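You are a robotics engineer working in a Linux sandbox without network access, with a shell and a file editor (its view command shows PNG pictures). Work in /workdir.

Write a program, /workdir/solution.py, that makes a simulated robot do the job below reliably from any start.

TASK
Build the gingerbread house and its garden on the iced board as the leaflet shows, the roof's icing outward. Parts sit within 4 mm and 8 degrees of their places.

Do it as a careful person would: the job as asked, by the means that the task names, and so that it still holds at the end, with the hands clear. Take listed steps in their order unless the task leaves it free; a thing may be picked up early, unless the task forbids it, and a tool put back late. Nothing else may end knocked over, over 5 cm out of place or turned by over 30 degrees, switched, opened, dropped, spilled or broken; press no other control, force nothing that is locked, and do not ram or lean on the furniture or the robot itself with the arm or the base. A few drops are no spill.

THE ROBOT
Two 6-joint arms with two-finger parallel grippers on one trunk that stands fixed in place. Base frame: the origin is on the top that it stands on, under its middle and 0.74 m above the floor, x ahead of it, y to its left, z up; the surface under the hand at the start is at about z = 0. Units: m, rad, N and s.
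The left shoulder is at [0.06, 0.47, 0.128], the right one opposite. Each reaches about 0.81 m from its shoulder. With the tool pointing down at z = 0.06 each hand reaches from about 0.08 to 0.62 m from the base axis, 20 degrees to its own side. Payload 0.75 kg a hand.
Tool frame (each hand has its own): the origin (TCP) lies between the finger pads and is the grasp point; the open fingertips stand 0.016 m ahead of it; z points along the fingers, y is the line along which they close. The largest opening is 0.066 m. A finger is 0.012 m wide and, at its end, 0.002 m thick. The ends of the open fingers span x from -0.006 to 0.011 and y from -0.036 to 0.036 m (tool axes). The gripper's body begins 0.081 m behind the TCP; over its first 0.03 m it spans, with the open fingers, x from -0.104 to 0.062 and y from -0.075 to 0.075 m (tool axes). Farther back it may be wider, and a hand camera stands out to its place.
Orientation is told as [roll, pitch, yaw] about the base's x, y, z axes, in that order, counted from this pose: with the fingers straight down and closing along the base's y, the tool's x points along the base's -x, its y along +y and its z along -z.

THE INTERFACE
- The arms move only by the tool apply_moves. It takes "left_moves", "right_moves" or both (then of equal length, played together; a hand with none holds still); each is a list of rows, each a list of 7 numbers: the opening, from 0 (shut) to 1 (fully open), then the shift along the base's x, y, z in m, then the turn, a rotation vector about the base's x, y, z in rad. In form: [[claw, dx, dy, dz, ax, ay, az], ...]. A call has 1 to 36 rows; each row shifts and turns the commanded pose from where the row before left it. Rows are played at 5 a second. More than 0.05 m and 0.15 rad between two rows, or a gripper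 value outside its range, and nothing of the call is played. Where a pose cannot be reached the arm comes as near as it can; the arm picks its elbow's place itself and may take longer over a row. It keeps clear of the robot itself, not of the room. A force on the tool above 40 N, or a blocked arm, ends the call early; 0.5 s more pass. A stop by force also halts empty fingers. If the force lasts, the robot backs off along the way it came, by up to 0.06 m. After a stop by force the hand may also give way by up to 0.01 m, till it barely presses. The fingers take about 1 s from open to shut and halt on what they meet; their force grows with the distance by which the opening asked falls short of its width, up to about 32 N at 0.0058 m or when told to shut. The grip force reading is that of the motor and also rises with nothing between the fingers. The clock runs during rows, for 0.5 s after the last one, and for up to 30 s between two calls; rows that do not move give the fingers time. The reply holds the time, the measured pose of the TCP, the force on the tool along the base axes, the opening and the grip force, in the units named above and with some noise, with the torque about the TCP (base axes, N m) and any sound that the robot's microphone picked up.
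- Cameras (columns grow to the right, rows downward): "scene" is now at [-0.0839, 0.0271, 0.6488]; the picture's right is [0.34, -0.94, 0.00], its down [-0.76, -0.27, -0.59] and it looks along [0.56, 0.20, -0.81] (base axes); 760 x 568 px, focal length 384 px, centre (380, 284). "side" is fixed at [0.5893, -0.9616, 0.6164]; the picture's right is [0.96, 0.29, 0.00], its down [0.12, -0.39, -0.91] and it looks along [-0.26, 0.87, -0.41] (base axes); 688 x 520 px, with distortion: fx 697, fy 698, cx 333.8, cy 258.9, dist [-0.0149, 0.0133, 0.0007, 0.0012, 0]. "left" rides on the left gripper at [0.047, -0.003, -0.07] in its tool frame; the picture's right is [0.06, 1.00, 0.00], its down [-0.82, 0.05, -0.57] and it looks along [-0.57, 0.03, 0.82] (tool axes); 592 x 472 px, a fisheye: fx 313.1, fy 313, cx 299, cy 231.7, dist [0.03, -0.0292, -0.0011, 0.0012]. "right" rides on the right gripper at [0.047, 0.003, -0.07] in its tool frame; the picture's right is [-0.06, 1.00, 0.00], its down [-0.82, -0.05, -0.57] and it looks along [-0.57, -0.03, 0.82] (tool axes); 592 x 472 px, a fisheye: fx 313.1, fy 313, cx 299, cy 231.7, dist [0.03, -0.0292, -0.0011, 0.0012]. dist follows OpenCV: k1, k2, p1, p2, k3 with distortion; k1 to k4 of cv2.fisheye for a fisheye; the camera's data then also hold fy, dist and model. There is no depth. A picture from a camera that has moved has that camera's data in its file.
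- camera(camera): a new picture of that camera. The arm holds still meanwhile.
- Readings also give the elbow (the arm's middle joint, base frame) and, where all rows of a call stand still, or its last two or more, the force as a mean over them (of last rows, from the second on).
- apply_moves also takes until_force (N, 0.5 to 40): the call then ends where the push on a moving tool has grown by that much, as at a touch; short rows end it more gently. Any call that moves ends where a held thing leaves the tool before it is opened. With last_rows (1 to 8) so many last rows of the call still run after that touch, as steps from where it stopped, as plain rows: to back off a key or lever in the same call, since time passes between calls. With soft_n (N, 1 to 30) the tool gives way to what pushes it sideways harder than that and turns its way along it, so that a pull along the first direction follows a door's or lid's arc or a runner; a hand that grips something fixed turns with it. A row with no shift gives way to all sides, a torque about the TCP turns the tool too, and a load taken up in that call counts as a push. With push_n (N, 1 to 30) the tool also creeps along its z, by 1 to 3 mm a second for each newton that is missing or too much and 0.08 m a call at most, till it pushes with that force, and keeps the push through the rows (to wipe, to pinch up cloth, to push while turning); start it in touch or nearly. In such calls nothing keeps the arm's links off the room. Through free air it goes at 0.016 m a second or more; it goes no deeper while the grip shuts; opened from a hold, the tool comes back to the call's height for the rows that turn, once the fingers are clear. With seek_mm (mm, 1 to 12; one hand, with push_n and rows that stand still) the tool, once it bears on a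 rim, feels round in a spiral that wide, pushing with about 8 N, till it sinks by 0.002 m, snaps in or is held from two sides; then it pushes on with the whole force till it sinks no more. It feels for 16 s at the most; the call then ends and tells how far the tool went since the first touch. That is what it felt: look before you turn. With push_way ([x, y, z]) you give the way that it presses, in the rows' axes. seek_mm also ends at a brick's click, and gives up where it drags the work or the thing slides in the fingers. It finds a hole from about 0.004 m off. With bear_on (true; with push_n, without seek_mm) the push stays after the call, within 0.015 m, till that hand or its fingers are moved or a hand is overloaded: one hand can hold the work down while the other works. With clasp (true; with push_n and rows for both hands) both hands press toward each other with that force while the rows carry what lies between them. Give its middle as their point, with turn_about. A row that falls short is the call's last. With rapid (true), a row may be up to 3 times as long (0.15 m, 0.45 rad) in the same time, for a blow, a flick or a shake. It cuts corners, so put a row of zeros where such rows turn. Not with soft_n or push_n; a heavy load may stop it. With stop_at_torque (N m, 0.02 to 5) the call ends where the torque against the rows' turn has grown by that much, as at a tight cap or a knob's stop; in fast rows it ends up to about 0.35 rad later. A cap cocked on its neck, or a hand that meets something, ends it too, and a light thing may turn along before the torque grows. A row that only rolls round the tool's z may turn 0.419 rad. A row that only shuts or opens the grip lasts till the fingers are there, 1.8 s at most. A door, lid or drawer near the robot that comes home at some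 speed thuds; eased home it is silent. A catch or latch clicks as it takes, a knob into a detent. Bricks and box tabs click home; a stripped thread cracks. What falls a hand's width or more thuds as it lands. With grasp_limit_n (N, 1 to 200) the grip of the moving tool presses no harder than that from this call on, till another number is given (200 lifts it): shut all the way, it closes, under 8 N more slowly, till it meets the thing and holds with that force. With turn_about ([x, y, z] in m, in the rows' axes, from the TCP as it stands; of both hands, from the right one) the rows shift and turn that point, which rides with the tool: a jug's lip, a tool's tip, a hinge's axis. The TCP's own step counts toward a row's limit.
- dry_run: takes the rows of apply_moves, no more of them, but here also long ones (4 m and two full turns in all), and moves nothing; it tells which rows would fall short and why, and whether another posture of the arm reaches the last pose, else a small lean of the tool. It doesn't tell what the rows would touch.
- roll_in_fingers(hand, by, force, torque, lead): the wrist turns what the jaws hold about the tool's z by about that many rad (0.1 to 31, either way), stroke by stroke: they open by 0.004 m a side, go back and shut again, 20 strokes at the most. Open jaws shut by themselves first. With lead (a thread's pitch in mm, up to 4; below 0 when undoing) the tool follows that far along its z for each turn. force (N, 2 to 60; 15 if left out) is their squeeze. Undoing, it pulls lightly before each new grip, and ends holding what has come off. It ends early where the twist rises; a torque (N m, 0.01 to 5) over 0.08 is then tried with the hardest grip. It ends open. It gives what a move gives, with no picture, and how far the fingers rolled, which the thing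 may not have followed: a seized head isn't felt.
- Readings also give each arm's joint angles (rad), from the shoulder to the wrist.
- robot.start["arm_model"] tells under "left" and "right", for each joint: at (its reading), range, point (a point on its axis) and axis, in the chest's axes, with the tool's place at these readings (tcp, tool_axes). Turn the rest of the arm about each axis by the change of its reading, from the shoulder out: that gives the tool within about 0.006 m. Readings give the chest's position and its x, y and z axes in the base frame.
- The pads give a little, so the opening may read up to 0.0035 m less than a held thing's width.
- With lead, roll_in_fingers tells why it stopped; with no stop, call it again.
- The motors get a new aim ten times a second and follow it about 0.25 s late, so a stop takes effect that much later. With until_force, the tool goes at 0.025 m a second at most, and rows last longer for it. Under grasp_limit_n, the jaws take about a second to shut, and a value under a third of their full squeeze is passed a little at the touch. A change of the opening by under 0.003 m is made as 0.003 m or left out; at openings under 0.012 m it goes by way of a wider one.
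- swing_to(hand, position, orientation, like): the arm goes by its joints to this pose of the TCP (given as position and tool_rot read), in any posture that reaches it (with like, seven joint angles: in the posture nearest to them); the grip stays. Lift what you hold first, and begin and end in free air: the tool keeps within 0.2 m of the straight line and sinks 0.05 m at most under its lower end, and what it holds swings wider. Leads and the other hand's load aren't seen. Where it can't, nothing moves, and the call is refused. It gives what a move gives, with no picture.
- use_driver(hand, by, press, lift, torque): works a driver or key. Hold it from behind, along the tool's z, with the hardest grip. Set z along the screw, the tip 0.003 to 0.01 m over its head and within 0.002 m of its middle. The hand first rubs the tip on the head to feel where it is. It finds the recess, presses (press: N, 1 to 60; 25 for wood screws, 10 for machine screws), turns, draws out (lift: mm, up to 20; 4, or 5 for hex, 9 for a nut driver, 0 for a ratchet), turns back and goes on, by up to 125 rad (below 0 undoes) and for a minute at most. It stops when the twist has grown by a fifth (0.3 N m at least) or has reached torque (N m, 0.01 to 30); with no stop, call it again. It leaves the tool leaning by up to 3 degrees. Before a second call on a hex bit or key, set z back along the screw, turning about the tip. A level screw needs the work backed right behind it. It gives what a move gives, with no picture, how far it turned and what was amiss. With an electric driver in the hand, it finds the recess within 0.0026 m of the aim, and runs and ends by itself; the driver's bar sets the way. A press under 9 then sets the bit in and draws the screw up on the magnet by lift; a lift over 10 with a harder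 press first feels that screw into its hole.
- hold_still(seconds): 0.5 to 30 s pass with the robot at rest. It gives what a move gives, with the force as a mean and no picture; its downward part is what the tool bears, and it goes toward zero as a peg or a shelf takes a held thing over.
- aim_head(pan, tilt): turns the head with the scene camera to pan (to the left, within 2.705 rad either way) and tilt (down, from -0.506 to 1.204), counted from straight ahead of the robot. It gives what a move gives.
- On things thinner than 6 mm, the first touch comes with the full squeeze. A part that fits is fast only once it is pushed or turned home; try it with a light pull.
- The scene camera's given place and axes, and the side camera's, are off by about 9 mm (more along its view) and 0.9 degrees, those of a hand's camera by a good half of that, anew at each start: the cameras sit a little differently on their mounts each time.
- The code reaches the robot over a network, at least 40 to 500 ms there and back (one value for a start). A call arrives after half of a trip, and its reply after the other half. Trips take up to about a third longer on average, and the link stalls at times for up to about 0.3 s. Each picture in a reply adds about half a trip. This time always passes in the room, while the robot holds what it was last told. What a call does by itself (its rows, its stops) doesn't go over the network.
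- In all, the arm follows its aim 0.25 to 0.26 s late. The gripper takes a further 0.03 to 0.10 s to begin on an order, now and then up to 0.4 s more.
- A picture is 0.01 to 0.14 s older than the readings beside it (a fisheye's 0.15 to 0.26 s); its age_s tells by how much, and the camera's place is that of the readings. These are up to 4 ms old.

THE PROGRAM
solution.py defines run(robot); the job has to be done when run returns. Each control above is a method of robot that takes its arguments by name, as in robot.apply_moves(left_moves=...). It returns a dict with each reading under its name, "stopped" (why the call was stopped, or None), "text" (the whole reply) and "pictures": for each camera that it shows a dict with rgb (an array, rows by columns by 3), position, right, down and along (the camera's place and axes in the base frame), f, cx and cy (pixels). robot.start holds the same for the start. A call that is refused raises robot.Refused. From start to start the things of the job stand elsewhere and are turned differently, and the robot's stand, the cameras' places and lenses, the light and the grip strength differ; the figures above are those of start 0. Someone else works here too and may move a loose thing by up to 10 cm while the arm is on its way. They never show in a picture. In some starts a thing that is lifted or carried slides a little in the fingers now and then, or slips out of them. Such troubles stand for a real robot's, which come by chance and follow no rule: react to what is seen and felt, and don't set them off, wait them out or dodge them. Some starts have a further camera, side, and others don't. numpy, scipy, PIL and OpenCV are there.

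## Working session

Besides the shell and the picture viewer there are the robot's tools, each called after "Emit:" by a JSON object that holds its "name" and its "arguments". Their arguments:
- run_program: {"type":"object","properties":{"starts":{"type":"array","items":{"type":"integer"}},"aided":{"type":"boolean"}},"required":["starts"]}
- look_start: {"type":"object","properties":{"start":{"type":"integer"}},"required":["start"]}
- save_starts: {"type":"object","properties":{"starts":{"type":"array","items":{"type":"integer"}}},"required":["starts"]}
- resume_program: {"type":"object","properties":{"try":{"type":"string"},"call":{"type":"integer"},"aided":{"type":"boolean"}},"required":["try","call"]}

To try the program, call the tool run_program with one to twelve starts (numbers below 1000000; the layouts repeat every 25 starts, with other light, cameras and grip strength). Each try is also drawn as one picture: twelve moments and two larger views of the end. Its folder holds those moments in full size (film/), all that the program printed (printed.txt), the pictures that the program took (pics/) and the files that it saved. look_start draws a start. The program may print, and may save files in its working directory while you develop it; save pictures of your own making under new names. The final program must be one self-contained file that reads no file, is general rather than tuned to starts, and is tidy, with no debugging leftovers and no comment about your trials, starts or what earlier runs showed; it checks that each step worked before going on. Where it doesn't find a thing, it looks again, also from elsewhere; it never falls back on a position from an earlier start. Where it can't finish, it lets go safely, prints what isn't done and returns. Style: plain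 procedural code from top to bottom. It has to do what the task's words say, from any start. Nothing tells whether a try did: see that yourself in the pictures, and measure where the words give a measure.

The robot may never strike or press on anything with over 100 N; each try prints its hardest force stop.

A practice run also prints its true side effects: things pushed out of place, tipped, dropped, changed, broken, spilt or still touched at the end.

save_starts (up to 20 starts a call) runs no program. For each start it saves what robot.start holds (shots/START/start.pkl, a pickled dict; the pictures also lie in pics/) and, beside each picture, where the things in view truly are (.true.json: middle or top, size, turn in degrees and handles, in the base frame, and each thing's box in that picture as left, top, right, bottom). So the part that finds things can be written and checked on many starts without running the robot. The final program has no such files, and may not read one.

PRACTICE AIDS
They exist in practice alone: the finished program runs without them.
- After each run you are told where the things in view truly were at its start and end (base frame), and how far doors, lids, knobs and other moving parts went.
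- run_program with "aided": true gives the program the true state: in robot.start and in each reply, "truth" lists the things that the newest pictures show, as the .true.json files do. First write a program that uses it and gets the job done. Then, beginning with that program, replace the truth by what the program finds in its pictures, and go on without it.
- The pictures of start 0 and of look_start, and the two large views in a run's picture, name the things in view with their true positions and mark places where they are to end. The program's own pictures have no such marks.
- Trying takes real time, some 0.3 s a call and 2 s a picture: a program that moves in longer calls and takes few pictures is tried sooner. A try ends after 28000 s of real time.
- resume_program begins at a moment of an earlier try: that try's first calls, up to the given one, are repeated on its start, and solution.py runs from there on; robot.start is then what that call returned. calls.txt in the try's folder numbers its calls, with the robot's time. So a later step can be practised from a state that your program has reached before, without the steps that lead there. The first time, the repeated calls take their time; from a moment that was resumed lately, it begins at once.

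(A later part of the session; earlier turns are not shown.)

```bash
cd /workdir && cat src/a_base.py src/d_world.py
```

```text
"""Build the gingerbread house and its garden on the iced board.

Every thing is known by its shape and is found by fitting that shape's edges to the pictures of the hand
cameras.  Lengths are in metres and angles in radians unless a name or a comment says otherwise; a pose
is a 4 x 4 matrix.
"""
from contextlib import suppress
from functools import cache
from itertools import product

import cv2
import numpy as np
from scipy.linalg import block_diag
from scipy.ndimage import gaussian_filter1d, map_coordinates
from scipy.spatial import cKDTree
from scipy.spatial.transform import Rotation

MM = 0.001
DEG = np.pi / 180
HANDS = ("left", "right")
inv = np.linalg.inv
norm = np.linalg.norm


class Record:
    """A bundle of named values."""

    def __init__(self, **values):
        vars(self).update(values)


class Trouble(Exception):
    """A step could not be done."""


class NoWay(Trouble):
    """An arm could not set out."""


# ---------------------------------------------------------------- poses

def shift(x=0.0, y=0.0, z=0.0):
    pose = np.eye(4)
    pose[:3, 3] = x, y, z
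    return pose


def turn(axis, angle):
    i, j = {"x": (1, 2), "y": (2, 0), "z": (0, 1)}[axis]
    pose = np.eye(4)
    pose[i, i] = pose[j, j] = np.cos(angle)
    pose[j, i] = np.sin(angle)
    pose[i, j] = -pose[j, i]
    return pose


def from_vector(vector):
    """The pose for a shift and a rotation vector."""
    pose = shift(*vector[:3])
    pose[:3, :3] = cv2.Rodrigues(np.array(vector[3:], float))[0]
    return pose


def to_vector(pose):
    return np.r_[pose[:3, 3], Rotation.from_matrix(pose[:3, :3]).as_rotvec()]


def from_axes(x, z, origin):
    """The pose with this z axis and with its x axis as near to x as can be."""
    z = unit(np.array(z, float))
    x = unit(np.array(x, float) - z * np.dot(x, z))
    pose = shift(*origin)
    pose[:3, :3] = np.c_[x, np.cross(z, x), z]
    return pose


def apply(pose, points):
    return np.asarray(points) @ pose[:3, :3].T + pose[:3, 3]


def unit(vectors):
    return vectors / (norm(vectors, axis=-1, keepdims=True) + 1e-12)


def heading(pose):
    return np.arctan2(pose[1, 0], pose[0, 0])


def levelled(pose):
    """The same place and heading, standing flat on the table."""
    return shift(pose[0, 3], pose[1, 3]) @ turn("z", heading(pose))


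def apart(a, b):
    """The distance and the angle between two poses."""
    difference = to_vector(inv(a) @ b)
    return norm(difference[:3]), norm(difference[3:])


# ---------------------------------------------------------------- arm kinematics

SHOULDER = {"left": np.array([0.06, 0.47, 0.128]), "right": np.array([0.06, -0.47, 0.128])}
JOINT_SIGN = {"left": np.array([-1, 1, 1, -1, 1, -1]), "right": np.ones(6)}
JOINT_LOW = np.array([-2.5, -1.75, 0.6, -2.0, 0.22, -2.97])      # short of a straight elbow or wrist
JOINT_HIGH = np.array([2.5, 1.17, 3.0, 2.0, 2.15, 2.97])
UPPER_ARM, UPPER_BEND, FOREARM, WRIST_TO_TCP = np.hypot(0.06, 0.3), np.arctan2(0.06, 0.3), 0.3, 0.2
DOWN = np.diag([-1.0, 1.0, -1.0, 1.0])


def links(hand, q):
    """The poses of the elbow, the wrist and the tool at the joint angles q."""
    elbow = shift(*SHOULDER[hand]) @ turn("z", q[0]) @ turn("y", q[1]) @ shift(0.06, 0, 0.3) @ turn("y", q[2])
    wrist = elbow @ shift(z=FOREARM) @ turn("z", q[3]) @ turn("y", q[4])
    return elbow, wrist, wrist @ turn("z", q[5]) @ shift(z=WRIST_TO_TCP)


def forward(hand, q):
    return links(hand, q)[2]


def inverse(hand, tool, near=None):
    """The joint angles for a tool pose, elbow up, or None where the wrist is out of reach.

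    With near, they are those of the same posture; otherwise the wrist bends downward."""
    wrist = tool[:3, 3] - WRIST_TO_TCP * tool[:3, 2] - SHOULDER[hand]
    reach = norm(wrist)
    bend = (reach ** 2 - UPPER_ARM ** 2 - FOREARM ** 2) / (2 * UPPER_ARM * FOREARM)
    if abs(bend) > 1:
        return None
    bend = np.arccos(bend)
    lead = np.arctan2(FOREARM * np.sin(bend), UPPER_ARM + FOREARM * np.cos(bend))
    q = np.zeros(6)
    q[:3] = np.arctan2(wrist[1], wrist[0]), np.arccos(wrist[2] / reach) - lead - UPPER_BEND, bend + UPPER_BEND
    rest = (turn("z", q[0]) @ turn("y", q[1] + q[2]))[:3, :3].T @ tool[:3, :3]
    options = []
    for s in (1, -1):
        q[3:] = (np.arctan2(s * rest[1, 2], s * rest[0, 2]), s * np.arccos(np.clip(rest[2, 2], -1, 1)),
                 np.arctan2(s * rest[2, 1], -s * rest[2, 0]))
        options.append(q.copy() if near is None else near + (q - near + np.pi) % (2 * np.pi) - np.pi)
    return options[0] if near is None else min(options, key=lambda option: norm(option - near))


# ---------------------------------------------------------------- cameras

def fisheye_gain(k, angle):
    square = angle * angle
    return 1 + square * (k[0] + square * (k[1] + square * (k[2] + square * k[3])))


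def project(view, points):
    """The pixels of points that are given in the camera's frame."""
    if view.fisheye:
        radius = np.hypot(points[..., 0], points[..., 1]) + 1e-12
        angle = np.minimum(np.arctan2(radius, points[..., 2]), 1.5)
        scale = angle * fisheye_gain(view.dist, angle) / radius
    else:
        scale = 1 / np.maximum(points[..., 2], 1e-3)
    return points[..., :2] * scale[..., None] * view.focal + view.centre


def pixels(view, points):
    """The pixels of points that are given in the base frame."""
    return project(view, apply(inv(view.pose), points))


def rays(view, spots):
    """Unit directions through pixels, in the base frame."""
    flat = (np.asarray(spots, float) - view.centre) / view.focal
    radius = norm(flat, axis=-1, keepdims=True) + 1e-12
    angle = radius if view.fisheye else np.arctan(radius)
    for _ in range(8 if view.fisheye else 0):
        angle = np.minimum(radius / fisheye_gain(view.dist, angle), 1.5)
    return np.concatenate([flat / radius * np.sin(angle), np.cos(angle)], -1) @ view.pose[:3, :3].T


def in_frame(view, spots, border=4):
    height, width = view.rgb.shape[:2]
    inside = ((spots > border) & (spots < (width - 1 - border, height - 1 - border))).all(-1)
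    return inside & (norm(spots - view.centre, axis=-1) < 318) if view.fisheye else inside


def sample(image, spots, order=1):
    if image.ndim == 3:
        return np.stack([sample(image[..., c], spots, order) for c in range(image.shape[2])], -1)
    return map_coordinates(image, [spots[..., 1], spots[..., 0]], order=order, mode="nearest")


def make_view(picture):
    rgb = np.asarray(picture["rgb"], np.float32)
    return Record(rgb=rgb, hidden=np.zeros(rgb.shape[:2], np.uint8),
                  pose=from_axes(picture["right"], picture["along"], picture["position"]),
                  fisheye=picture.get("model") == "fisheye", dist=picture.get("dist"),
                  focal=np.array([picture["f"], picture.get("fy", picture["f"])]),
                  centre=np.array([picture["cx"], picture["cy"]]))


# ---------------------------------------------------------------- what is known about the room
# Things form a tree: each has a pose (local) on another thing or on the table.  One Kalman filter holds the
# errors of all these poses together with the errors of the arms' joint readings.

world = Record()
FLEX = spread(0.8, 0.25, (0, 0, -0.1))              # how far a hand strays from where its joints put it
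NUDGE = spread((2, 2, 0.01), (0.01, 0.01, 1))       # how far a touch shifts a thing that stands on the table
ANYWHERE = spread((50, 50, 0.3), (0.05, 0.05, 20))
IN_SLOT = spread((0.7, 0.4, 0.2), (1, 0.1, 0.3))    # how a part may stand in a slot
LYING = spread((1.5, 2, 2), (3, 3, 0.01), (0, 0, 0.04))


def add_thing(name, shape=None, on=None, local=None, covariance=ANYWHERE, **more):
    first = len(world.covariance)
    world.covariance = block_diag(world.covariance, covariance)
    world.things.append(Record(name=name, shape=shape, on=on, local=local, leeway=covariance,
                               rows=slice(first, first + 6), **more))
    return world.things[-1]


def where(thing):
    return thing.local if thing.on is None else where(thing.on) @ thing.local


def middle_of(thing):
    return apply(where(thing), thing.shape.surface.mean(0))


def is_found(thing):
    return thing.local is not None and (thing.on is None or is_found(thing.on))


def solids(but=()):
    return [thing for thing in world.things if thing.shape and is_found(thing) and thing not in but]


def load_of(arm):
    return next((thing for thing in solids() if thing.on is arm), None)


def put(thing, on, local, covariance, leeway=None):
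    """Begin anew with what is known about a thing; its leeway is how it may move there unnoticed."""
    thing.on, thing.local, thing.leeway = on, local, covariance if leeway is None else leeway
    world.covariance[thing.rows] = world.covariance[:, thing.rows] = 0
    loosen(thing, covariance)


def loosen(thing, covariance):
    world.covariance[thing.rows, thing.rows] += covariance


def influence(thing):
    """How each error shifts and turns the thing, in the base frame."""
    matrix = np.zeros((6, len(world.covariance))) if thing.on is None else influence(thing.on)
    matrix[:, thing.rows] = getattr(thing, "axes", adjoint(where(thing)))
    return matrix


def relative(thing, other):
    """How each error shifts and turns the thing as seen from the other, in the thing's frame."""
    return adjoint(inv(where(thing))) @ (influence(thing) - influence(other))


def doubt(thing, other):
    rows = relative(thing, other)
    return rows @ world.covariance @ rows.T


def shakiness(view, pose):
    """How far a pose that is worked out from a view may be off, for what isn't known of the camera's place."""
    rows = adjoint(inv(pose)) @ influence(view.arm.camera)
    return rows @ world.covariance @ rows.T


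def pose_arm(arm):
    """Work out an arm's joint angles and pose from its reading."""
    arm.q = arm.reading + arm.offsets
    arm.on.local = forward(arm.name, arm.q)
    nudged = [forward(arm.name, arm.q + 1e-6 * joint) @ inv(arm.on.local) for joint in np.eye(6)]
    arm.on.axes = np.array([(*pose[:3, 3], pose[2, 1], pose[0, 2], pose[1, 0]) for pose in nudged]).T / 1e-6


def note_joints(arm, reading):
    """Take in a new reading; the farther the hand has gone, the less is known of its flex."""
    distance, angle = apart(forward(arm.name, arm.reading), forward(arm.name, reading))
    way = (distance + 0.15 * angle) / 0.2
    kept = np.exp(-way / 2 - way ** 2)
    world.covariance[arm.rows] *= kept
    world.covariance[:, arm.rows] *= kept
    loosen(arm, (1 - kept ** 2) * FLEX)
    arm.local, arm.reading = from_vector(kept * to_vector(arm.local)), reading
    pose_arm(arm)


def tool_reading(reply, hand):
    pose = shift(*reply[hand + "_position"])
    pose[:3, :3] = Rotation.from_euler("xyz", reply[hand + "_tool_rot"]).as_matrix()
    return pose @ DOWN


def joint_reading(reply, hand):
    rough = np.array(reply[hand + "_joint angles"])[[0, 1, 3, 4, 5, 6]] * JOINT_SIGN[hand]
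    fine = inverse(hand, tool_reading(reply, hand), rough)
    return rough if fine is None else fine


def correct(errors):
    for thing in world.things:
        if thing.local is not None:
            thing.local = thing.local @ from_vector(errors[thing.rows])
    for arm in world.arms:
        arm.offsets = arm.offsets + errors[arm.on.rows]
        pose_arm(arm)


def blur_of(view, thing):
    """The error that is left in a fit however many outlines it has; most of it is in the distance."""
    middle = thing.shape.surface.mean(0) if thing.shape else np.zeros(3)
    single = thing in world.parts
    depth = np.r_[apply(inv(where(thing)), view.pose[:3, 3]) - middle, 0, 0, 0] * (0.012 if single else 0.003)
    return spread(0.1, 0.3 if single else 0.1, middle) * (9 if stock(thing) else 1) + np.outer(depth, depth)


def surprise(view, thing, result):
    """How far a fit lies from what was expected, in squared standard deviations."""
    pull = result.information @ to_vector(inv(where(thing)) @ result.pose) + result.pull
    expected = doubt(thing, view.arm.camera) + blur_of(view, thing)
    return pull @ np.linalg.solve(result.information @ expected @ result.information + result.information
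                                  + 1e-3 * inv(expected), pull)


def absorb(view, thing, result):
    """Correct all that is known by a fit."""
    camera, total = view.arm.camera, np.zeros(len(world.covariance))
    seen = inv(view.pose) @ result.pose
    for _ in range(3):
        rows = relative(thing, camera)
        expected = rows @ world.covariance @ rows.T + blur_of(view, thing)
        gain = world.covariance @ rows.T @ inv(np.eye(6) + result.information @ expected)
        miss = to_vector(inv(where(thing)) @ where(camera) @ seen) + rows @ total
        step = gain @ (result.information @ miss + result.pull) - total
        correct(step)
        total += step
    world.covariance -= gain @ result.information @ rows @ world.covariance
    world.covariance = (world.covariance + world.covariance.T) / 2
    view.pose = where(camera)


# ---------------------------------------------------------------- seeing things

def stock(thing):
    """The parts that stand in the rack or the tray."""
    return [part for part in world.parts if part.on is thing] if thing in (world.rack, world.tray) else []


def figure(thing):
    """The edges by which a thing is known, and those of its own bodies that may hide them."""
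    edges = np.vstack([thing.shape.edges] + [moved_edges(part.local, part.shape.edges) for part in stock(thing)])
    own = [(part.shape, part.local, 0, True) for part in stock(thing) if not part.shape.round]
    if thing in world.parts and not thing.shape.round:
        return edges, [(thing.shape, np.eye(4), 0, True)]
    return edges, own + [(thing.shape, np.eye(4), 0, False)] * bool(own)


def in_the_way(thing):
    """The bodies that may hide a thing's edges, or lie behind them in the same colour."""
    return [(other.shape, where(other), 3 * (other in world.parts), other.shape.cue == thing.shape.cue and other in world.parts)
            for other in solids([thing] + stock(thing)) if other.shape.outline is not None]


def mask_hands(view, tool, gap):
    """Hide what the camera's own fingers and the other arm take up in a view."""
    other = view.arm.other
    view.hidden = np.zeros_like(view.hidden)
    view.hidden[425:] = 1
    for side in (1, -1):
        cover(view, apply(tool, finger(FINGER, gap, side)))
        cover(view, apply(where(other), finger(FINGER, other.gap, side)))
    for sides in HAND_BOXES:
        cover(view, apply(where(other), box(*sides)))
    elbow, wrist, _ = links(other.name, other.q)
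    cover(view, apply(elbow, box((-35, 35), (-40, 40), (0, 320))))
    cover(view, apply(wrist, box((-35, 35), (-35, 35), (-20, 50))))


def photograph(arm):
    view = make_view(world.robot.camera(camera=arm.name)["pictures"][arm.name])
    note_joints(arm, inverse(arm.name, view.pose @ inv(arm.mount), arm.reading))
    view.arm, view.readings, view.gap = arm, [each.reading for each in world.arms], arm.gap
    view.pose = where(arm.camera)
    mask_hands(view, where(arm), arm.gap)
    arm.view = view
    return view


def is_good(result, count=25, share=0.5):
    return result.count >= count and result.share >= share


def is_edge_on(view, thing):
    """Whether a view shows a part too nearly along its face to tell where it has moved to."""
    if thing not in world.parts or thing.shape.round:
        return thing.on is view.arm
    return abs(unit(apply(inv(where(thing)), view.pose[:3, 3]) - thing.shape.surface.mean(0))[1]) < 0.2


def sight(view, thing):
    """Look for a thing in a view where it should be, or moved within its leeway, and learn from it.

    It counts as moved only if it fits clearly better so."""
    (edges, own), edge_on = figure(thing), is_edge_on(view, thing)
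    count, clear = 20 if thing in world.parts else 45, 0.72 if stock(thing) or thing.shape is STICK else 0.82
    expected = 2 * (doubt(thing, view.arm.camera) + blur_of(view, thing))
    results = []
    for slack in (0,) if edge_on else (0.05, 1, 1, 4):
        result = fit(view, edges, where(thing), expected + slack * thing.leeway, in_the_way(thing), own)
        if is_good(result, count, 0.73 * clear):
            result.moved = surprise(view, thing, result) > 20
            if not result.moved or result.share > 0.9 * clear and not edge_on:
                results.append(result)
                if result.share > clear and not result.moved:
                    break
    if not results:
        return False
    result = max(results, key=lambda each: each.count * each.share / (1.3 if each.moved else 1))
    if result.moved:
        loosen(thing, 4 * thing.leeway)
    absorb(view, thing, result)
    return True


def sight_fingers(view):
    """Learn from the fingers' edges how the camera sits on its hand."""
    arm, rows = view.arm, []
    eye = arm.camera.local[:3, 3]
    for side, (a, b, outward) in product((1, -1), FINGER_LINES):
        a, b = finger(np.array([a, b]) * MM, view.gap, side)
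        normal = unit(np.cross(b - a, eye - a))
        normal *= np.sign(normal @ np.multiply(outward, (1, side, 1)))
        rows.append(mark_rows(spaced(a / MM, b / MM, 1.2), normal, "dark", unit(eye - a)))
    bare = Record(**{**vars(view), "hidden": np.zeros_like(view.hidden)})
    result = fit(bare, np.vstack(rows), where(arm), 2 * (doubt(arm, arm.camera) + blur_of(view, arm)))
    if is_good(result, 60, 0.5):
        absorb(view, arm, result)
    mask_hands(view, where(arm), view.gap)


def discover(view, thing, around, span, headings, count):
    """Search a view for a thing that stands on the table."""
    edges, own = figure(thing)
    results = [fit(view, edges, pose, spread(4, (0.1, 0.1, 2)) + shakiness(view, pose), in_the_way(thing), own)
               for pose in search([view], edges, around, span, headings)]
    result = max(results, key=lambda each: each.count * each.share)
    if not is_good(result, count, 0.6):
        return False
    put(thing, None, levelled(result.pose), ANYWHERE, NUDGE)
    absorb(view, thing, result)
    return True
```

```bash
cd /workdir && cat src/e_motion.py src/g_plan.py
```

```text
# ---------------------------------------------------------------- keeping clear

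MARGIN = 0.02                                       # room to keep on a way through free air
WIDEST = 0.066
BACK_WALL = 0.68
STAND = np.vstack([tube((0, 0, 0), (0, 0, 0.75), 0.055)]
                  + [tube((*place[:2], 0), (*place[:2], top), radius) for place in SHOULDER.values()
                     for top, radius in ((0.025, 0.11), (0.17, 0.07))])
OTHER_JOBS = box_surface((150, 600), (-600, -290), (0, 90), 15)


def reach(arm, tool, near=None, spare=0.0):
    """The joint angles that bring a hand to a pose, with so much to spare before their limits, or None."""
    q = inverse(arm.name, tool @ inv(arm.local), near)
    return q if q is not None and np.minimum(q - arm.offsets - JOINT_LOW, JOINT_HIGH - q + arm.offsets).min() > spare else None


def arm_surface(arm, q, gap):
    elbow, wrist, tool = links(arm.name, q)
    return np.vstack([apply(tool, hand_surface(round(gap / MM))[0]), tube(SHOULDER[arm.name], elbow[:3, 3], 0.06),
                      tube(apply(elbow, (0, 0, -0.04)), apply(elbow, (0, 0, FOREARM + 0.03)), 0.042)])


def scenery(but=(), more=()):
    """A search tree over the surfaces of everything that a hand must keep clear of."""
    surfaces = [apply(where(thing), thing.shape.surface) for thing in solids(but)]
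    return cKDTree(np.vstack([STAND, OTHER_JOBS, *surfaces, *more]), leafsize=32, balanced_tree=False)


def scenery_for(arm, coming=()):
    """The same with the other arm as it stands, and in the postures that it will come to."""
    postures = [q for q in (arm.other.q, *coming) if q is not None]
    return scenery([load_of(arm)], [arm_surface(arm.other, q, arm.other.gap) for q in postures])


def gap_to_link(points, a, b):
    run = (b - a)[:, None]
    along = np.clip(((points - a[:, None]) * run).sum(-1) / (run * run).sum(-1), 0, 1)
    return norm(points - a[:, None] - along[..., None] * run, axis=-1)


def room_at(points, tree, farthest):
    """How far points are from the scenery, the table, the room's walls and the space around the robot's neck."""
    x, y, z = np.moveaxis(points, -1, 0)
    return np.min([tree.query(points, distance_upper_bound=farthest)[0], z - world.floor, world.side_wall - y,
                   BACK_WALL - x, np.maximum(x, abs(y) - 0.2)], 0)


def room(arm, path, gap, tree, load=None):
    """For each posture, how far the arm stays from all else; load is (shape, pose in the hand)."""
    local, needs = hand_surface(round(gap / MM))
    if load:
        held = apply(load[1], load[0].surface[::1 + len(load[0].surface) // 300])
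        local, needs = np.vstack([local, held]), np.r_[needs, np.zeros(len(held))]
    elbows, wrists, tools = np.array([links(arm.name, q) for q in path]).transpose(1, 0, 2, 3)
    points = local @ tools[:, :3, :3].transpose(0, 2, 1) + tools[:, None, :3, 3]
    elbows, wrists = elbows[:, :3, 3], wrists[:, :3, 3]
    far = points[:, norm(local + WRIST_TO_TCP * UP, axis=1) > 0.1][:, ::3]
    own = np.minimum(gap_to_link(far, elbows, wrists) - 0.02, gap_to_link(far, elbows, 0 * elbows + SHOULDER[arm.name]) - 0.06)
    forearm = wrists[:, None] + np.linspace(0, 1, 12)[:, None] * (elbows - wrists)[:, None]
    waist, shoulder, elbow = np.array(path)[:, :3].T
    heel = SHOULDER[arm.name][1] + 0.3 * np.sin(shoulder) * np.sin(waist)
    ahead = UPPER_ARM * np.sin(shoulder + UPPER_BEND) + FOREARM * np.sin(shoulder + elbow)
    column = np.maximum(norm(points[..., :2] - SHOULDER[arm.name][:2], axis=-1) - 0.114, points[..., 2] - 0.13)
    return np.min([own.min(1), column.min(1), (room_at(points, tree, 0.04) - needs).min(1),
                   room_at(forearm, tree, 0.08).min(1) - 0.045, world.side_wall - heel - 0.03, ahead - 0.08],
                  0).clip(max=0.03)


def held(arm):
    part = load_of(arm)
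    return part and (part.shape, part.local)


def between(arm, a, b, step):
    """Postures from a to b, with no part of the hand going farther than step from one to the next."""
    lever = max(0.25, norm(forward(arm.name, a)[:3, 3] - SHOULDER[arm.name]))
    length = norm((b - a) * (lever, lever, 0.4, 0.2, 0.25, 0.15))
    return list(np.linspace(a, b, 2 + int(length / step))[1:])


def route(arm, goal, gap, margin=MARGIN):
    """The corners of a way through free air to a posture, or None; it may begin back along the way the arm came."""
    tree, load, ends = scenery_for(arm), held(arm), np.array([arm.q, goal])
    tight = room(arm, ends, gap, tree, load) - 0.002

    def is_free(a, b):
        path = np.array(between(arm, a, b, 0.015))
        needed = np.minimum((tight + 0.03 * norm(path[:, None] - ends, axis=2)).min(1), margin)
        return all((room(arm, path[k::4], gap, tree, load) >= needed[k::4]).all() for k in range(min(4, len(path))))

    if is_free(*ends):
        return [goal]
    branches = [[[arm.q]], [[goal]]]
    for corner in arm.trail[::-1]:
        if is_free(branches[0][-1][-1], corner):
            branches[0].append(branches[0][-1] + [corner])
    for k in range(240):
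        side = k % 2
        branch = branches[side][0 if k < 6 else RANDOM.integers(len(branches[side]))]
        if k < 6:
            corner = reach(arm, shift(z=0.05 * (1 + k // 2)) @ forward(arm.name, branch[-1]), branch[-1])
        else:
            toward = RANDOM.uniform(0, 0.6, 6) * (ends[1 - side] - branch[-1]) * RANDOM.integers(2)
            corner = branch[-1] + toward + RANDOM.normal((0, -0.25, 0, 0, 0.1, 0), 0.2) * RANDOM.uniform(0.2, 1.2)
            corner = np.clip(corner, JOINT_LOW + arm.offsets, JOINT_HIGH + arm.offsets)
        if corner is None or not is_free(branch[-1], corner):
            continue
        branches[side].append(branch + [corner])
        for facing in branches[1 - side][:-4:-1]:
            if is_free(corner, facing[-1]):
                way = branch + [corner] + facing[::-1]
                return (way[::-1] if side else way)[1:]
    return route(arm, goal, gap, 0.6 * MARGIN) if margin == MARGIN else None


# ---------------------------------------------------------------- moving the arms
# Friction keeps each joint short of its command by a play, on whichever side it came from, and its weight adds
# a sag.  Commands are led by both, and both are learnt from the readings after each free move.

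PLAY = np.array([2, 10, 6.5, 2, 2.5, 2.5]) / 1000
SAG = np.array([0, -13, -7.5, 0, 0, 0]) / 1000


def burden(q):
    """By what factor the arm's weight scales each joint's sag and play in a posture."""
    lever = UPPER_ARM * np.sin(q[1] + UPPER_BEND) + 0.75 * FOREARM * np.sin(q[1] + q[2])
    return np.array([1, max(lever / 0.275, 0.45), 1, 1, 1, 1])


def take_readings(reply):
    world.reply = reply
    for arm in world.arms:
        note_joints(arm, joint_reading(reply, arm.name))
        arm.gap = reply[arm.name + "_finger_gap"]


def start_afresh(arm):
    """Command an arm to where it was last read, and forget what was learnt of its sag and play."""
    position, orientation, angles = (world.reply[f"{arm.name}_{key}"] for key in ("position", "tool_rot", "joint angles"))
    with suppress(world.robot.Refused):
        world.robot.swing_to(hand=arm.name, position=position, orientation=orientation, like=angles)
    arm.aim, arm.sent, arm.sag, arm.play = arm.reading, forward(arm.name, arm.reading), SAG, PLAY


def command(arm, aims, openings, **options):
    """Play joint commands and gaps as rows."""
    rows = []
    for arm.aim, arm.opening in zip(aims, openings):
        tool = forward(arm.name, arm.aim)
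        step = np.r_[tool[:3, 3] - arm.sent[:3, 3], to_vector(tool @ inv(arm.sent))[3:]]
        count = 1 + int(max(norm(step[:3]) / 0.049, norm(step[3:]) / 0.149))
        step = np.round(step / count, 4)
        rows += [[float(np.clip(arm.opening / WIDEST, 0, 1)), *map(float, step)]] * count
        arm.sent[:3, 3] += count * step[:3]
        arm.sent[:3, :3] = from_vector(count * step)[:3, :3] @ arm.sent[:3, :3]
    for first in range(0, len(rows), 36):
        reply = world.robot.apply_moves(**{arm.name + "_moves": rows[first:first + 36]}, **options)
        take_readings(reply)
        if "out of reach" in reply["text"]:
            arm.refused.append(arm.q)
        elif not reply["stopped"]:
            continue
        start_afresh(arm)
        raise Trouble(f"the {arm.name} arm was stopped: {reply['stopped'] or 'out of reach'}")


def follow(arm, path, openings=None, rest=1, touching=False):
    """Move along postures, one to a row."""
    openings = list(np.broadcast_to(arm.opening if openings is None else openings, len(path)))
    lead, last, aims = arm.aim - arm.reading, arm.q, []
    start, sides = arm.reading, np.zeros(6)
    for q in path:
        moves = abs(q - last) > 0.0006
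        sides, last = np.where(moves, np.sign(q - last), sides), np.where(moves, q, last)
        lead = np.where(sides == 0, lead, (arm.sag + sides * arm.play) * burden(q))
        if not aims:
            aims.append(arm.reading + lead)
        aims.append(last - arm.offsets + lead)
    command(arm, aims + aims[-1:] * rest, openings[:1] + openings + openings[-1:] * rest)
    miss = np.where(sides == 0, 0, arm.aim - arm.reading - lead) / burden(arm.q)
    miss[3::2] -= (miss[3] - miss[5]) / 2 * np.cos(arm.q[4]) ** 2 * np.array([1, -1])     # opposite rolls cancel
    if abs(miss).max() > 0.2:
        start_afresh(arm)
        raise Trouble(f"the {arm.name} arm didn't follow")
    if not touching:
        turned = (sides * arm.sides < 0) & (norm(arm.reading - start) < 0.15)
        arm.play = np.clip(arm.play + turned * sides * miss / 4, 0.3 * PLAY, 1.6 * PLAY)
        arm.sag = np.clip(arm.sag + miss * np.where(turned, 0.75, 1), SAG - 0.035, SAG + 0.035)
    arm.sides = np.where(sides == 0, arm.sides, sides)


def lines(arm, tools, step, start=None):
    """Postures along straight lines through tool poses, or None where they leave the arm's reach."""
    path = [arm.q if start is None else start]
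    for tool in tools:
        begin = forward(arm.name, path[-1]) @ arm.local
        move = to_vector(inv(begin) @ tool)
        for share in np.linspace(0, 1, 2 + int(max(norm(move[:3]), 0.25 * norm(move[3:])) / step))[1:]:
            path.append(reach(arm, begin @ from_vector(share * move), path[-1], -0.06))
            if path[-1] is None:
                return None
    return path[1:]


def glide(arm, *tools, step=0.01, **options):
    """Move the hand in straight lines through tool poses."""
    path = lines(arm, tools, step)
    if path is None:
        raise Trouble(f"the {arm.name} hand can't get there in a straight line")
    follow(arm, path, **options)


def settle(arm, tool, within, tries=3):
    """Move the hand straight to a pose, and again till it rests near enough to it."""
    for _ in range(tries):
        distance, angle = apart(where(arm), tool)
        if max(distance, 0.08 * angle) < within:
            break
        glide(arm, tool)


def set_gap(arm, gap, rows=3):
    command(arm, [arm.aim] * rows, [gap] * rows)


def set_squeeze(arm, newtons):
    command(arm, [arm.aim] * 2, [arm.opening] * 2, grasp_limit_n=newtons)


def travel(arm, goal, gap=None):
    """Go to a posture through free air; the other arm makes way if its hand is empty."""
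    gap, other = arm.opening if gap is None else gap, arm.other
    if goal is None:
        raise NoWay(f"the {arm.name} hand can't reach that far")
    widest, load = max(gap, arm.gap), held(arm)
    points = arm_surface(arm, goal, widest)
    if load:
        points = np.vstack([points, apply(forward(arm.name, goal) @ load[1], load[0].surface)])
    movable = not load_of(other) and goal is not arm.home and norm(other.q - other.home) > 0.1
    crowded = movable and cKDTree(arm_surface(other, other.q, other.gap)).query(points)[0].min() < 0.05
    corners = None if crowded else route(arm, goal, widest)
    if corners is None and movable:
        travel(other, other.home)
        corners = route(arm, goal, widest)
    if corners is None:
        raise NoWay(f"there is no free way for the {arm.name} arm")
    path, arm.trail = [], [arm.q] + corners
    for a, b in zip(arm.trail, corners):
        path += between(arm, a, b, 0.03 if load_of(arm) else 0.04)
        path.append(b)
    if len(path) > 5 and room(arm, [goal], gap, scenery_for(arm), held(arm))[0] < 0.028:
        follow(arm, path[:-3], gap)
        path = path[-3:]
    follow(arm, path, gap)


# ---------------------------------------------------------------- choosing grips
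# A grip is the pose of the tool in a part's frame, with the gap to come with and a cost.  A hold is a grip by an
# arm on the part at some pose.  Where no hold serves both to take a part and to set it, it is handed over.

PINCH = shift(PINCH_X, 0, 0.007)
FLIPS = (np.eye(4), turn("z", np.pi))
BACK = 0.035                                        # how far open fingers draw back to be clear of a part


def make_grips(shape, pinch, width, cost):
    """The two grips at a pinch, each with the pose from which the fingers set out clear of the part."""
    grips = []
    for flip in FLIPS:
        pose = pinch @ flip @ inv(PINCH)
        points = apply(inv(pose), shape.surface)
        back = max(0.015 + 0.012 - points[abs(points[:, 0] - PINCH_X) < 0.02, 2].min(), 0.03)
        grips.append(Record(pose=pose, back=shift(z=-back), gap=width + 0.012, width=width, cost=cost))
    return grips


@cache
def grips_of(shape):
    grips = []
    if shape is STICK:
        for angle, station in product(range(-45, 46, 15), (0.06, 0.035, 0.085)):
            grips += make_grips(shape, shift(z=station) @ turn("y", (90 + angle) * DEG) @ shift(z=-0.0035), 0.012,
                                abs(angle) / 60 + 20 * abs(station - 0.06))[:1]
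    elif shape.round:
        stem = [(0.031, angle) for angle in range(60, 121, 15)] + [(0.024, 90), (0.024, 120), (0.037, 60), (0.037, 90)]
        for (station, angle), short in product(stem, (0.0035, 0.0055)):
            grips += make_grips(shape, shift(z=station) @ turn("y", angle * DEG) @ shift(z=-short), 0.004,
                                400 * (short - 0.0035) + 30 * abs(station - 0.031))
        for angle, short in product(range(60, 181, 15), (0, 0.003)):
            grips += make_grips(shape, shift(z=0.057) @ turn("y", angle * DEG) @ shift(z=-short), 0.022, 0.3 + 200 * short)
    else:
        outline, middle = np.float32(shape.outline), shape.surface.mean(0) * (1, 0, 1)
        pad = box((-6.5, 0, 6.5), [0], (-11, -5, 0, 4, 9))
        for angle, lane in product(range(-120, 121, 15), np.linspace(-0.3, 0.3, 7) * np.ptp(outline, axis=0).max()):
            for depth in np.arange(-0.09, 0.02, 0.002):
                pinch = shift(*middle) @ turn("y", (180 + angle) * DEG) @ shift(lane, 0, depth)
                if sum(cv2.pointPolygonTest(outline, spot[::2], False) < 0 for spot in apply(pinch, pad)) < 3:
                    if apply(inv(pinch), shape.surface)[:, 2].min() > -0.04:
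                        grips += make_grips(shape, pinch, 0.006, abs(angle) / 120 + 25 * abs(pinch[0, 3]))
                    break
        for angle in range(-70, 71, 10) if shape is POINTED_TREE else ():
            grips += make_grips(shape, shift(z=0.064) @ turn("y", (180 + angle) * DEG), 0.006, abs(angle) / 120)
    return grips


@cache
def likenesses(shape):
    """The turns that leave a part looking the same."""
    if not shape.round:
        return FLIPS[:1] if shape is ROOF else FLIPS
    rolls = [turn("z", k * 15 * DEG) for k in range(24)]
    return rolls + [shift(z=0.12) @ turn("x", np.pi) @ roll for roll in rolls if shape is STICK]


def strain(arm, q):
    """A cost for a posture that is near its limits or has the forearm twisted."""
    spare = np.minimum(q - JOINT_LOW, JOINT_HIGH - q)
    return np.clip(0.4 - spare, 0, None).sum() * 2 + 0.3 * abs(q[3])


def try_hold(arm, grip, pose, rise, tree, spare):
    """The hold on a part at a pose, if the hand can come there open and can lift the part from there."""
    tool = pose @ grip.pose
    path = [reach(arm, tool, None, spare)] if tool[2, 2] < 0.2 else [None]
    for other in (tool @ grip.back, shift(z=rise / 2) @ tool, shift(z=rise) @ tool):
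        if path[-1] is None:
            return None
        path.append(reach(arm, other, path[0], spare))
    clear = -1 if path[-1] is None else room(arm, path, grip.gap, tree).min()
    if clear < 0.02 * spare or any(norm(q - refused) < 0.2 for q, refused in product(path, arm.refused)):
        return None
    return Record(arm=arm, grip=grip, pose=pose, q=path[0],
                  cost=grip.cost + strain(arm, path[0]) + 0.004 / clear + 0.5 * (1 + tool[2, 2]))


def best_holds(part, poses, rise, spare, choices=None, more=()):
    """For each arm and grip, the best hold on the part at one of these poses; the best come first."""
    tree, holds = scenery([part], more), []
    for arm, grip in choices or product(world.arms, grips_of(part.shape)):
        options = [try_hold(arm, grip, pose @ like, rise, tree, spare)
                   for pose, like in product(poses, likenesses(part.shape))]
        holds += sorted(filter(None, options), key=lambda hold: hold.cost)[:1]
    return sorted(holds, key=lambda hold: hold.cost)


def finished_house():
    """The surfaces of the parts as they will stand on the board."""
    return [apply(where(world.board) @ part.goal, part.shape.surface) for part in world.parts[:-2]]


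def release_poses(part):
    """Where a part may be let go: a roof panel stands steeper in its hooks, and the stick hangs over the ridge."""
    goal = where(world.board) @ part.goal
    if part.shape is ROOF:
        return [goal @ steeper(angle * DEG) for angle in (14, 20, 26)]
    return [shift(z=0.0055 * (part.shape is STICK)) @ goal]


def steeper(angle):
    """The move of a roof panel that is raised by an angle while its foot stays in the hooks."""
    return shift(0, 0.003, 0.006 * np.sin(angle)) @ turn("x", angle) @ shift(y=-0.003)


def meeting(part, giver, first, second, tree):
    """The postures in which the other hand can take a part with the second grip, or None."""
    taker = giver.other
    hand = cKDTree(hand_surface(round(first.gap / MM))[0])
    options = []
    for like in likenesses(part.shape):
        theirs = inv(first.pose) @ like @ second.pose
        if theirs[2, 2] < 0.5 and theirs[2, 2] > -0.99:
            points, needs = hand_surface(round(second.gap / MM))
            if (hand.query(apply(theirs, points), distance_upper_bound=0.03)[0] - 2 * needs).min() > 0.005:
                options.append((like, theirs))
    found = []
    for k in range(60 * bool(options)):
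        like, theirs = options[k % len(options)]
        inner = from_axes(UP - theirs[:3, 2], UP + theirs[:3, 2], theirs[:3, 3] / 2)
        tip = RANDOM.uniform(-0.3, 1.4)
        outer = from_axes((0, -SHOULDER[giver.name][1], 0), (np.sin(tip), 0, -np.cos(tip)),
                          RANDOM.normal((0.3, 0.02, 0.24), 0.035))
        tool = outer @ from_vector(np.r_[0, 0, 0, RANDOM.normal(0, 0.3, 3)]) @ inv(inner)
        postures = [reach(arm, pose, None, 0.15) for arm, pose in
                    zip((giver, giver, taker, taker), (tool, tool @ first.back, tool @ theirs, tool @ theirs @ second.back))]
        if all(q is not None for q in postures) and min(room(giver, postures[:2], first.gap, tree).min(),
                                                        room(taker, postures[2:], second.gap, tree).min()) > MARGIN:
            found.append(Record(q=postures[0], like=like, grip=second,
                                cost=strain(giver, postures[0]) + strain(taker, postures[2])))
            if len(found) == 6:
                break
    return min(found, key=lambda each: each.cost, default=None)


def relay(part, giver, grip, ends, count, tree):
    """The first of so many handovers by which a part gets from a grip to a hold at its goal, or None."""
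    grips = [end.grip for end in ends if (end.arm is giver) == (count == 2)]
    if grips and count > 1:
        grips = sorted(grips_of(part.shape), key=lambda each: each.cost)
    for second in grips:
        handover = meeting(part, giver, grip, second, tree)
        if handover and (count == 1 or relay(part, giver.other, second, ends, count - 1, tree)):
            return handover
    return None


def plan(part, starts, spare):
    """Of some holds, the one to begin with, and either the hold at the goal or the handover that comes next."""
    poses, rise, tree = release_poses(part), part.entry + 0.02, scenery([part])
    for share in (1, 0.4):
        ends = best_holds(part, poses, rise, share * spare, [(start.arm, start.grip) for start in starts])
        pairs = [(a, b) for a, b in product(starts, ends) if a.arm is b.arm and a.grip is b.grip]
        if pairs:
            return *min(pairs, key=lambda pair: pair[0].cost + pair[1].cost), None
        ends = best_holds(part, poses, rise, share * 0.12)
        pairs = [(a, b) for a, b in product(starts, ends) if a.arm is not b.arm]
        choices = [(a, [b], 1) for a, b in sorted(pairs, key=lambda pair: pair[0].cost + pair[1].cost)[:1500]]
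        for start, goals, count in choices + [(a, ends, count) for count in (2, 3) for a in starts[:6]]:
            handover = relay(part, start.arm, start.grip, goals, count, tree)
            if handover:
                return start, None, handover
    raise Trouble("no way was found to bring it to its place")
```

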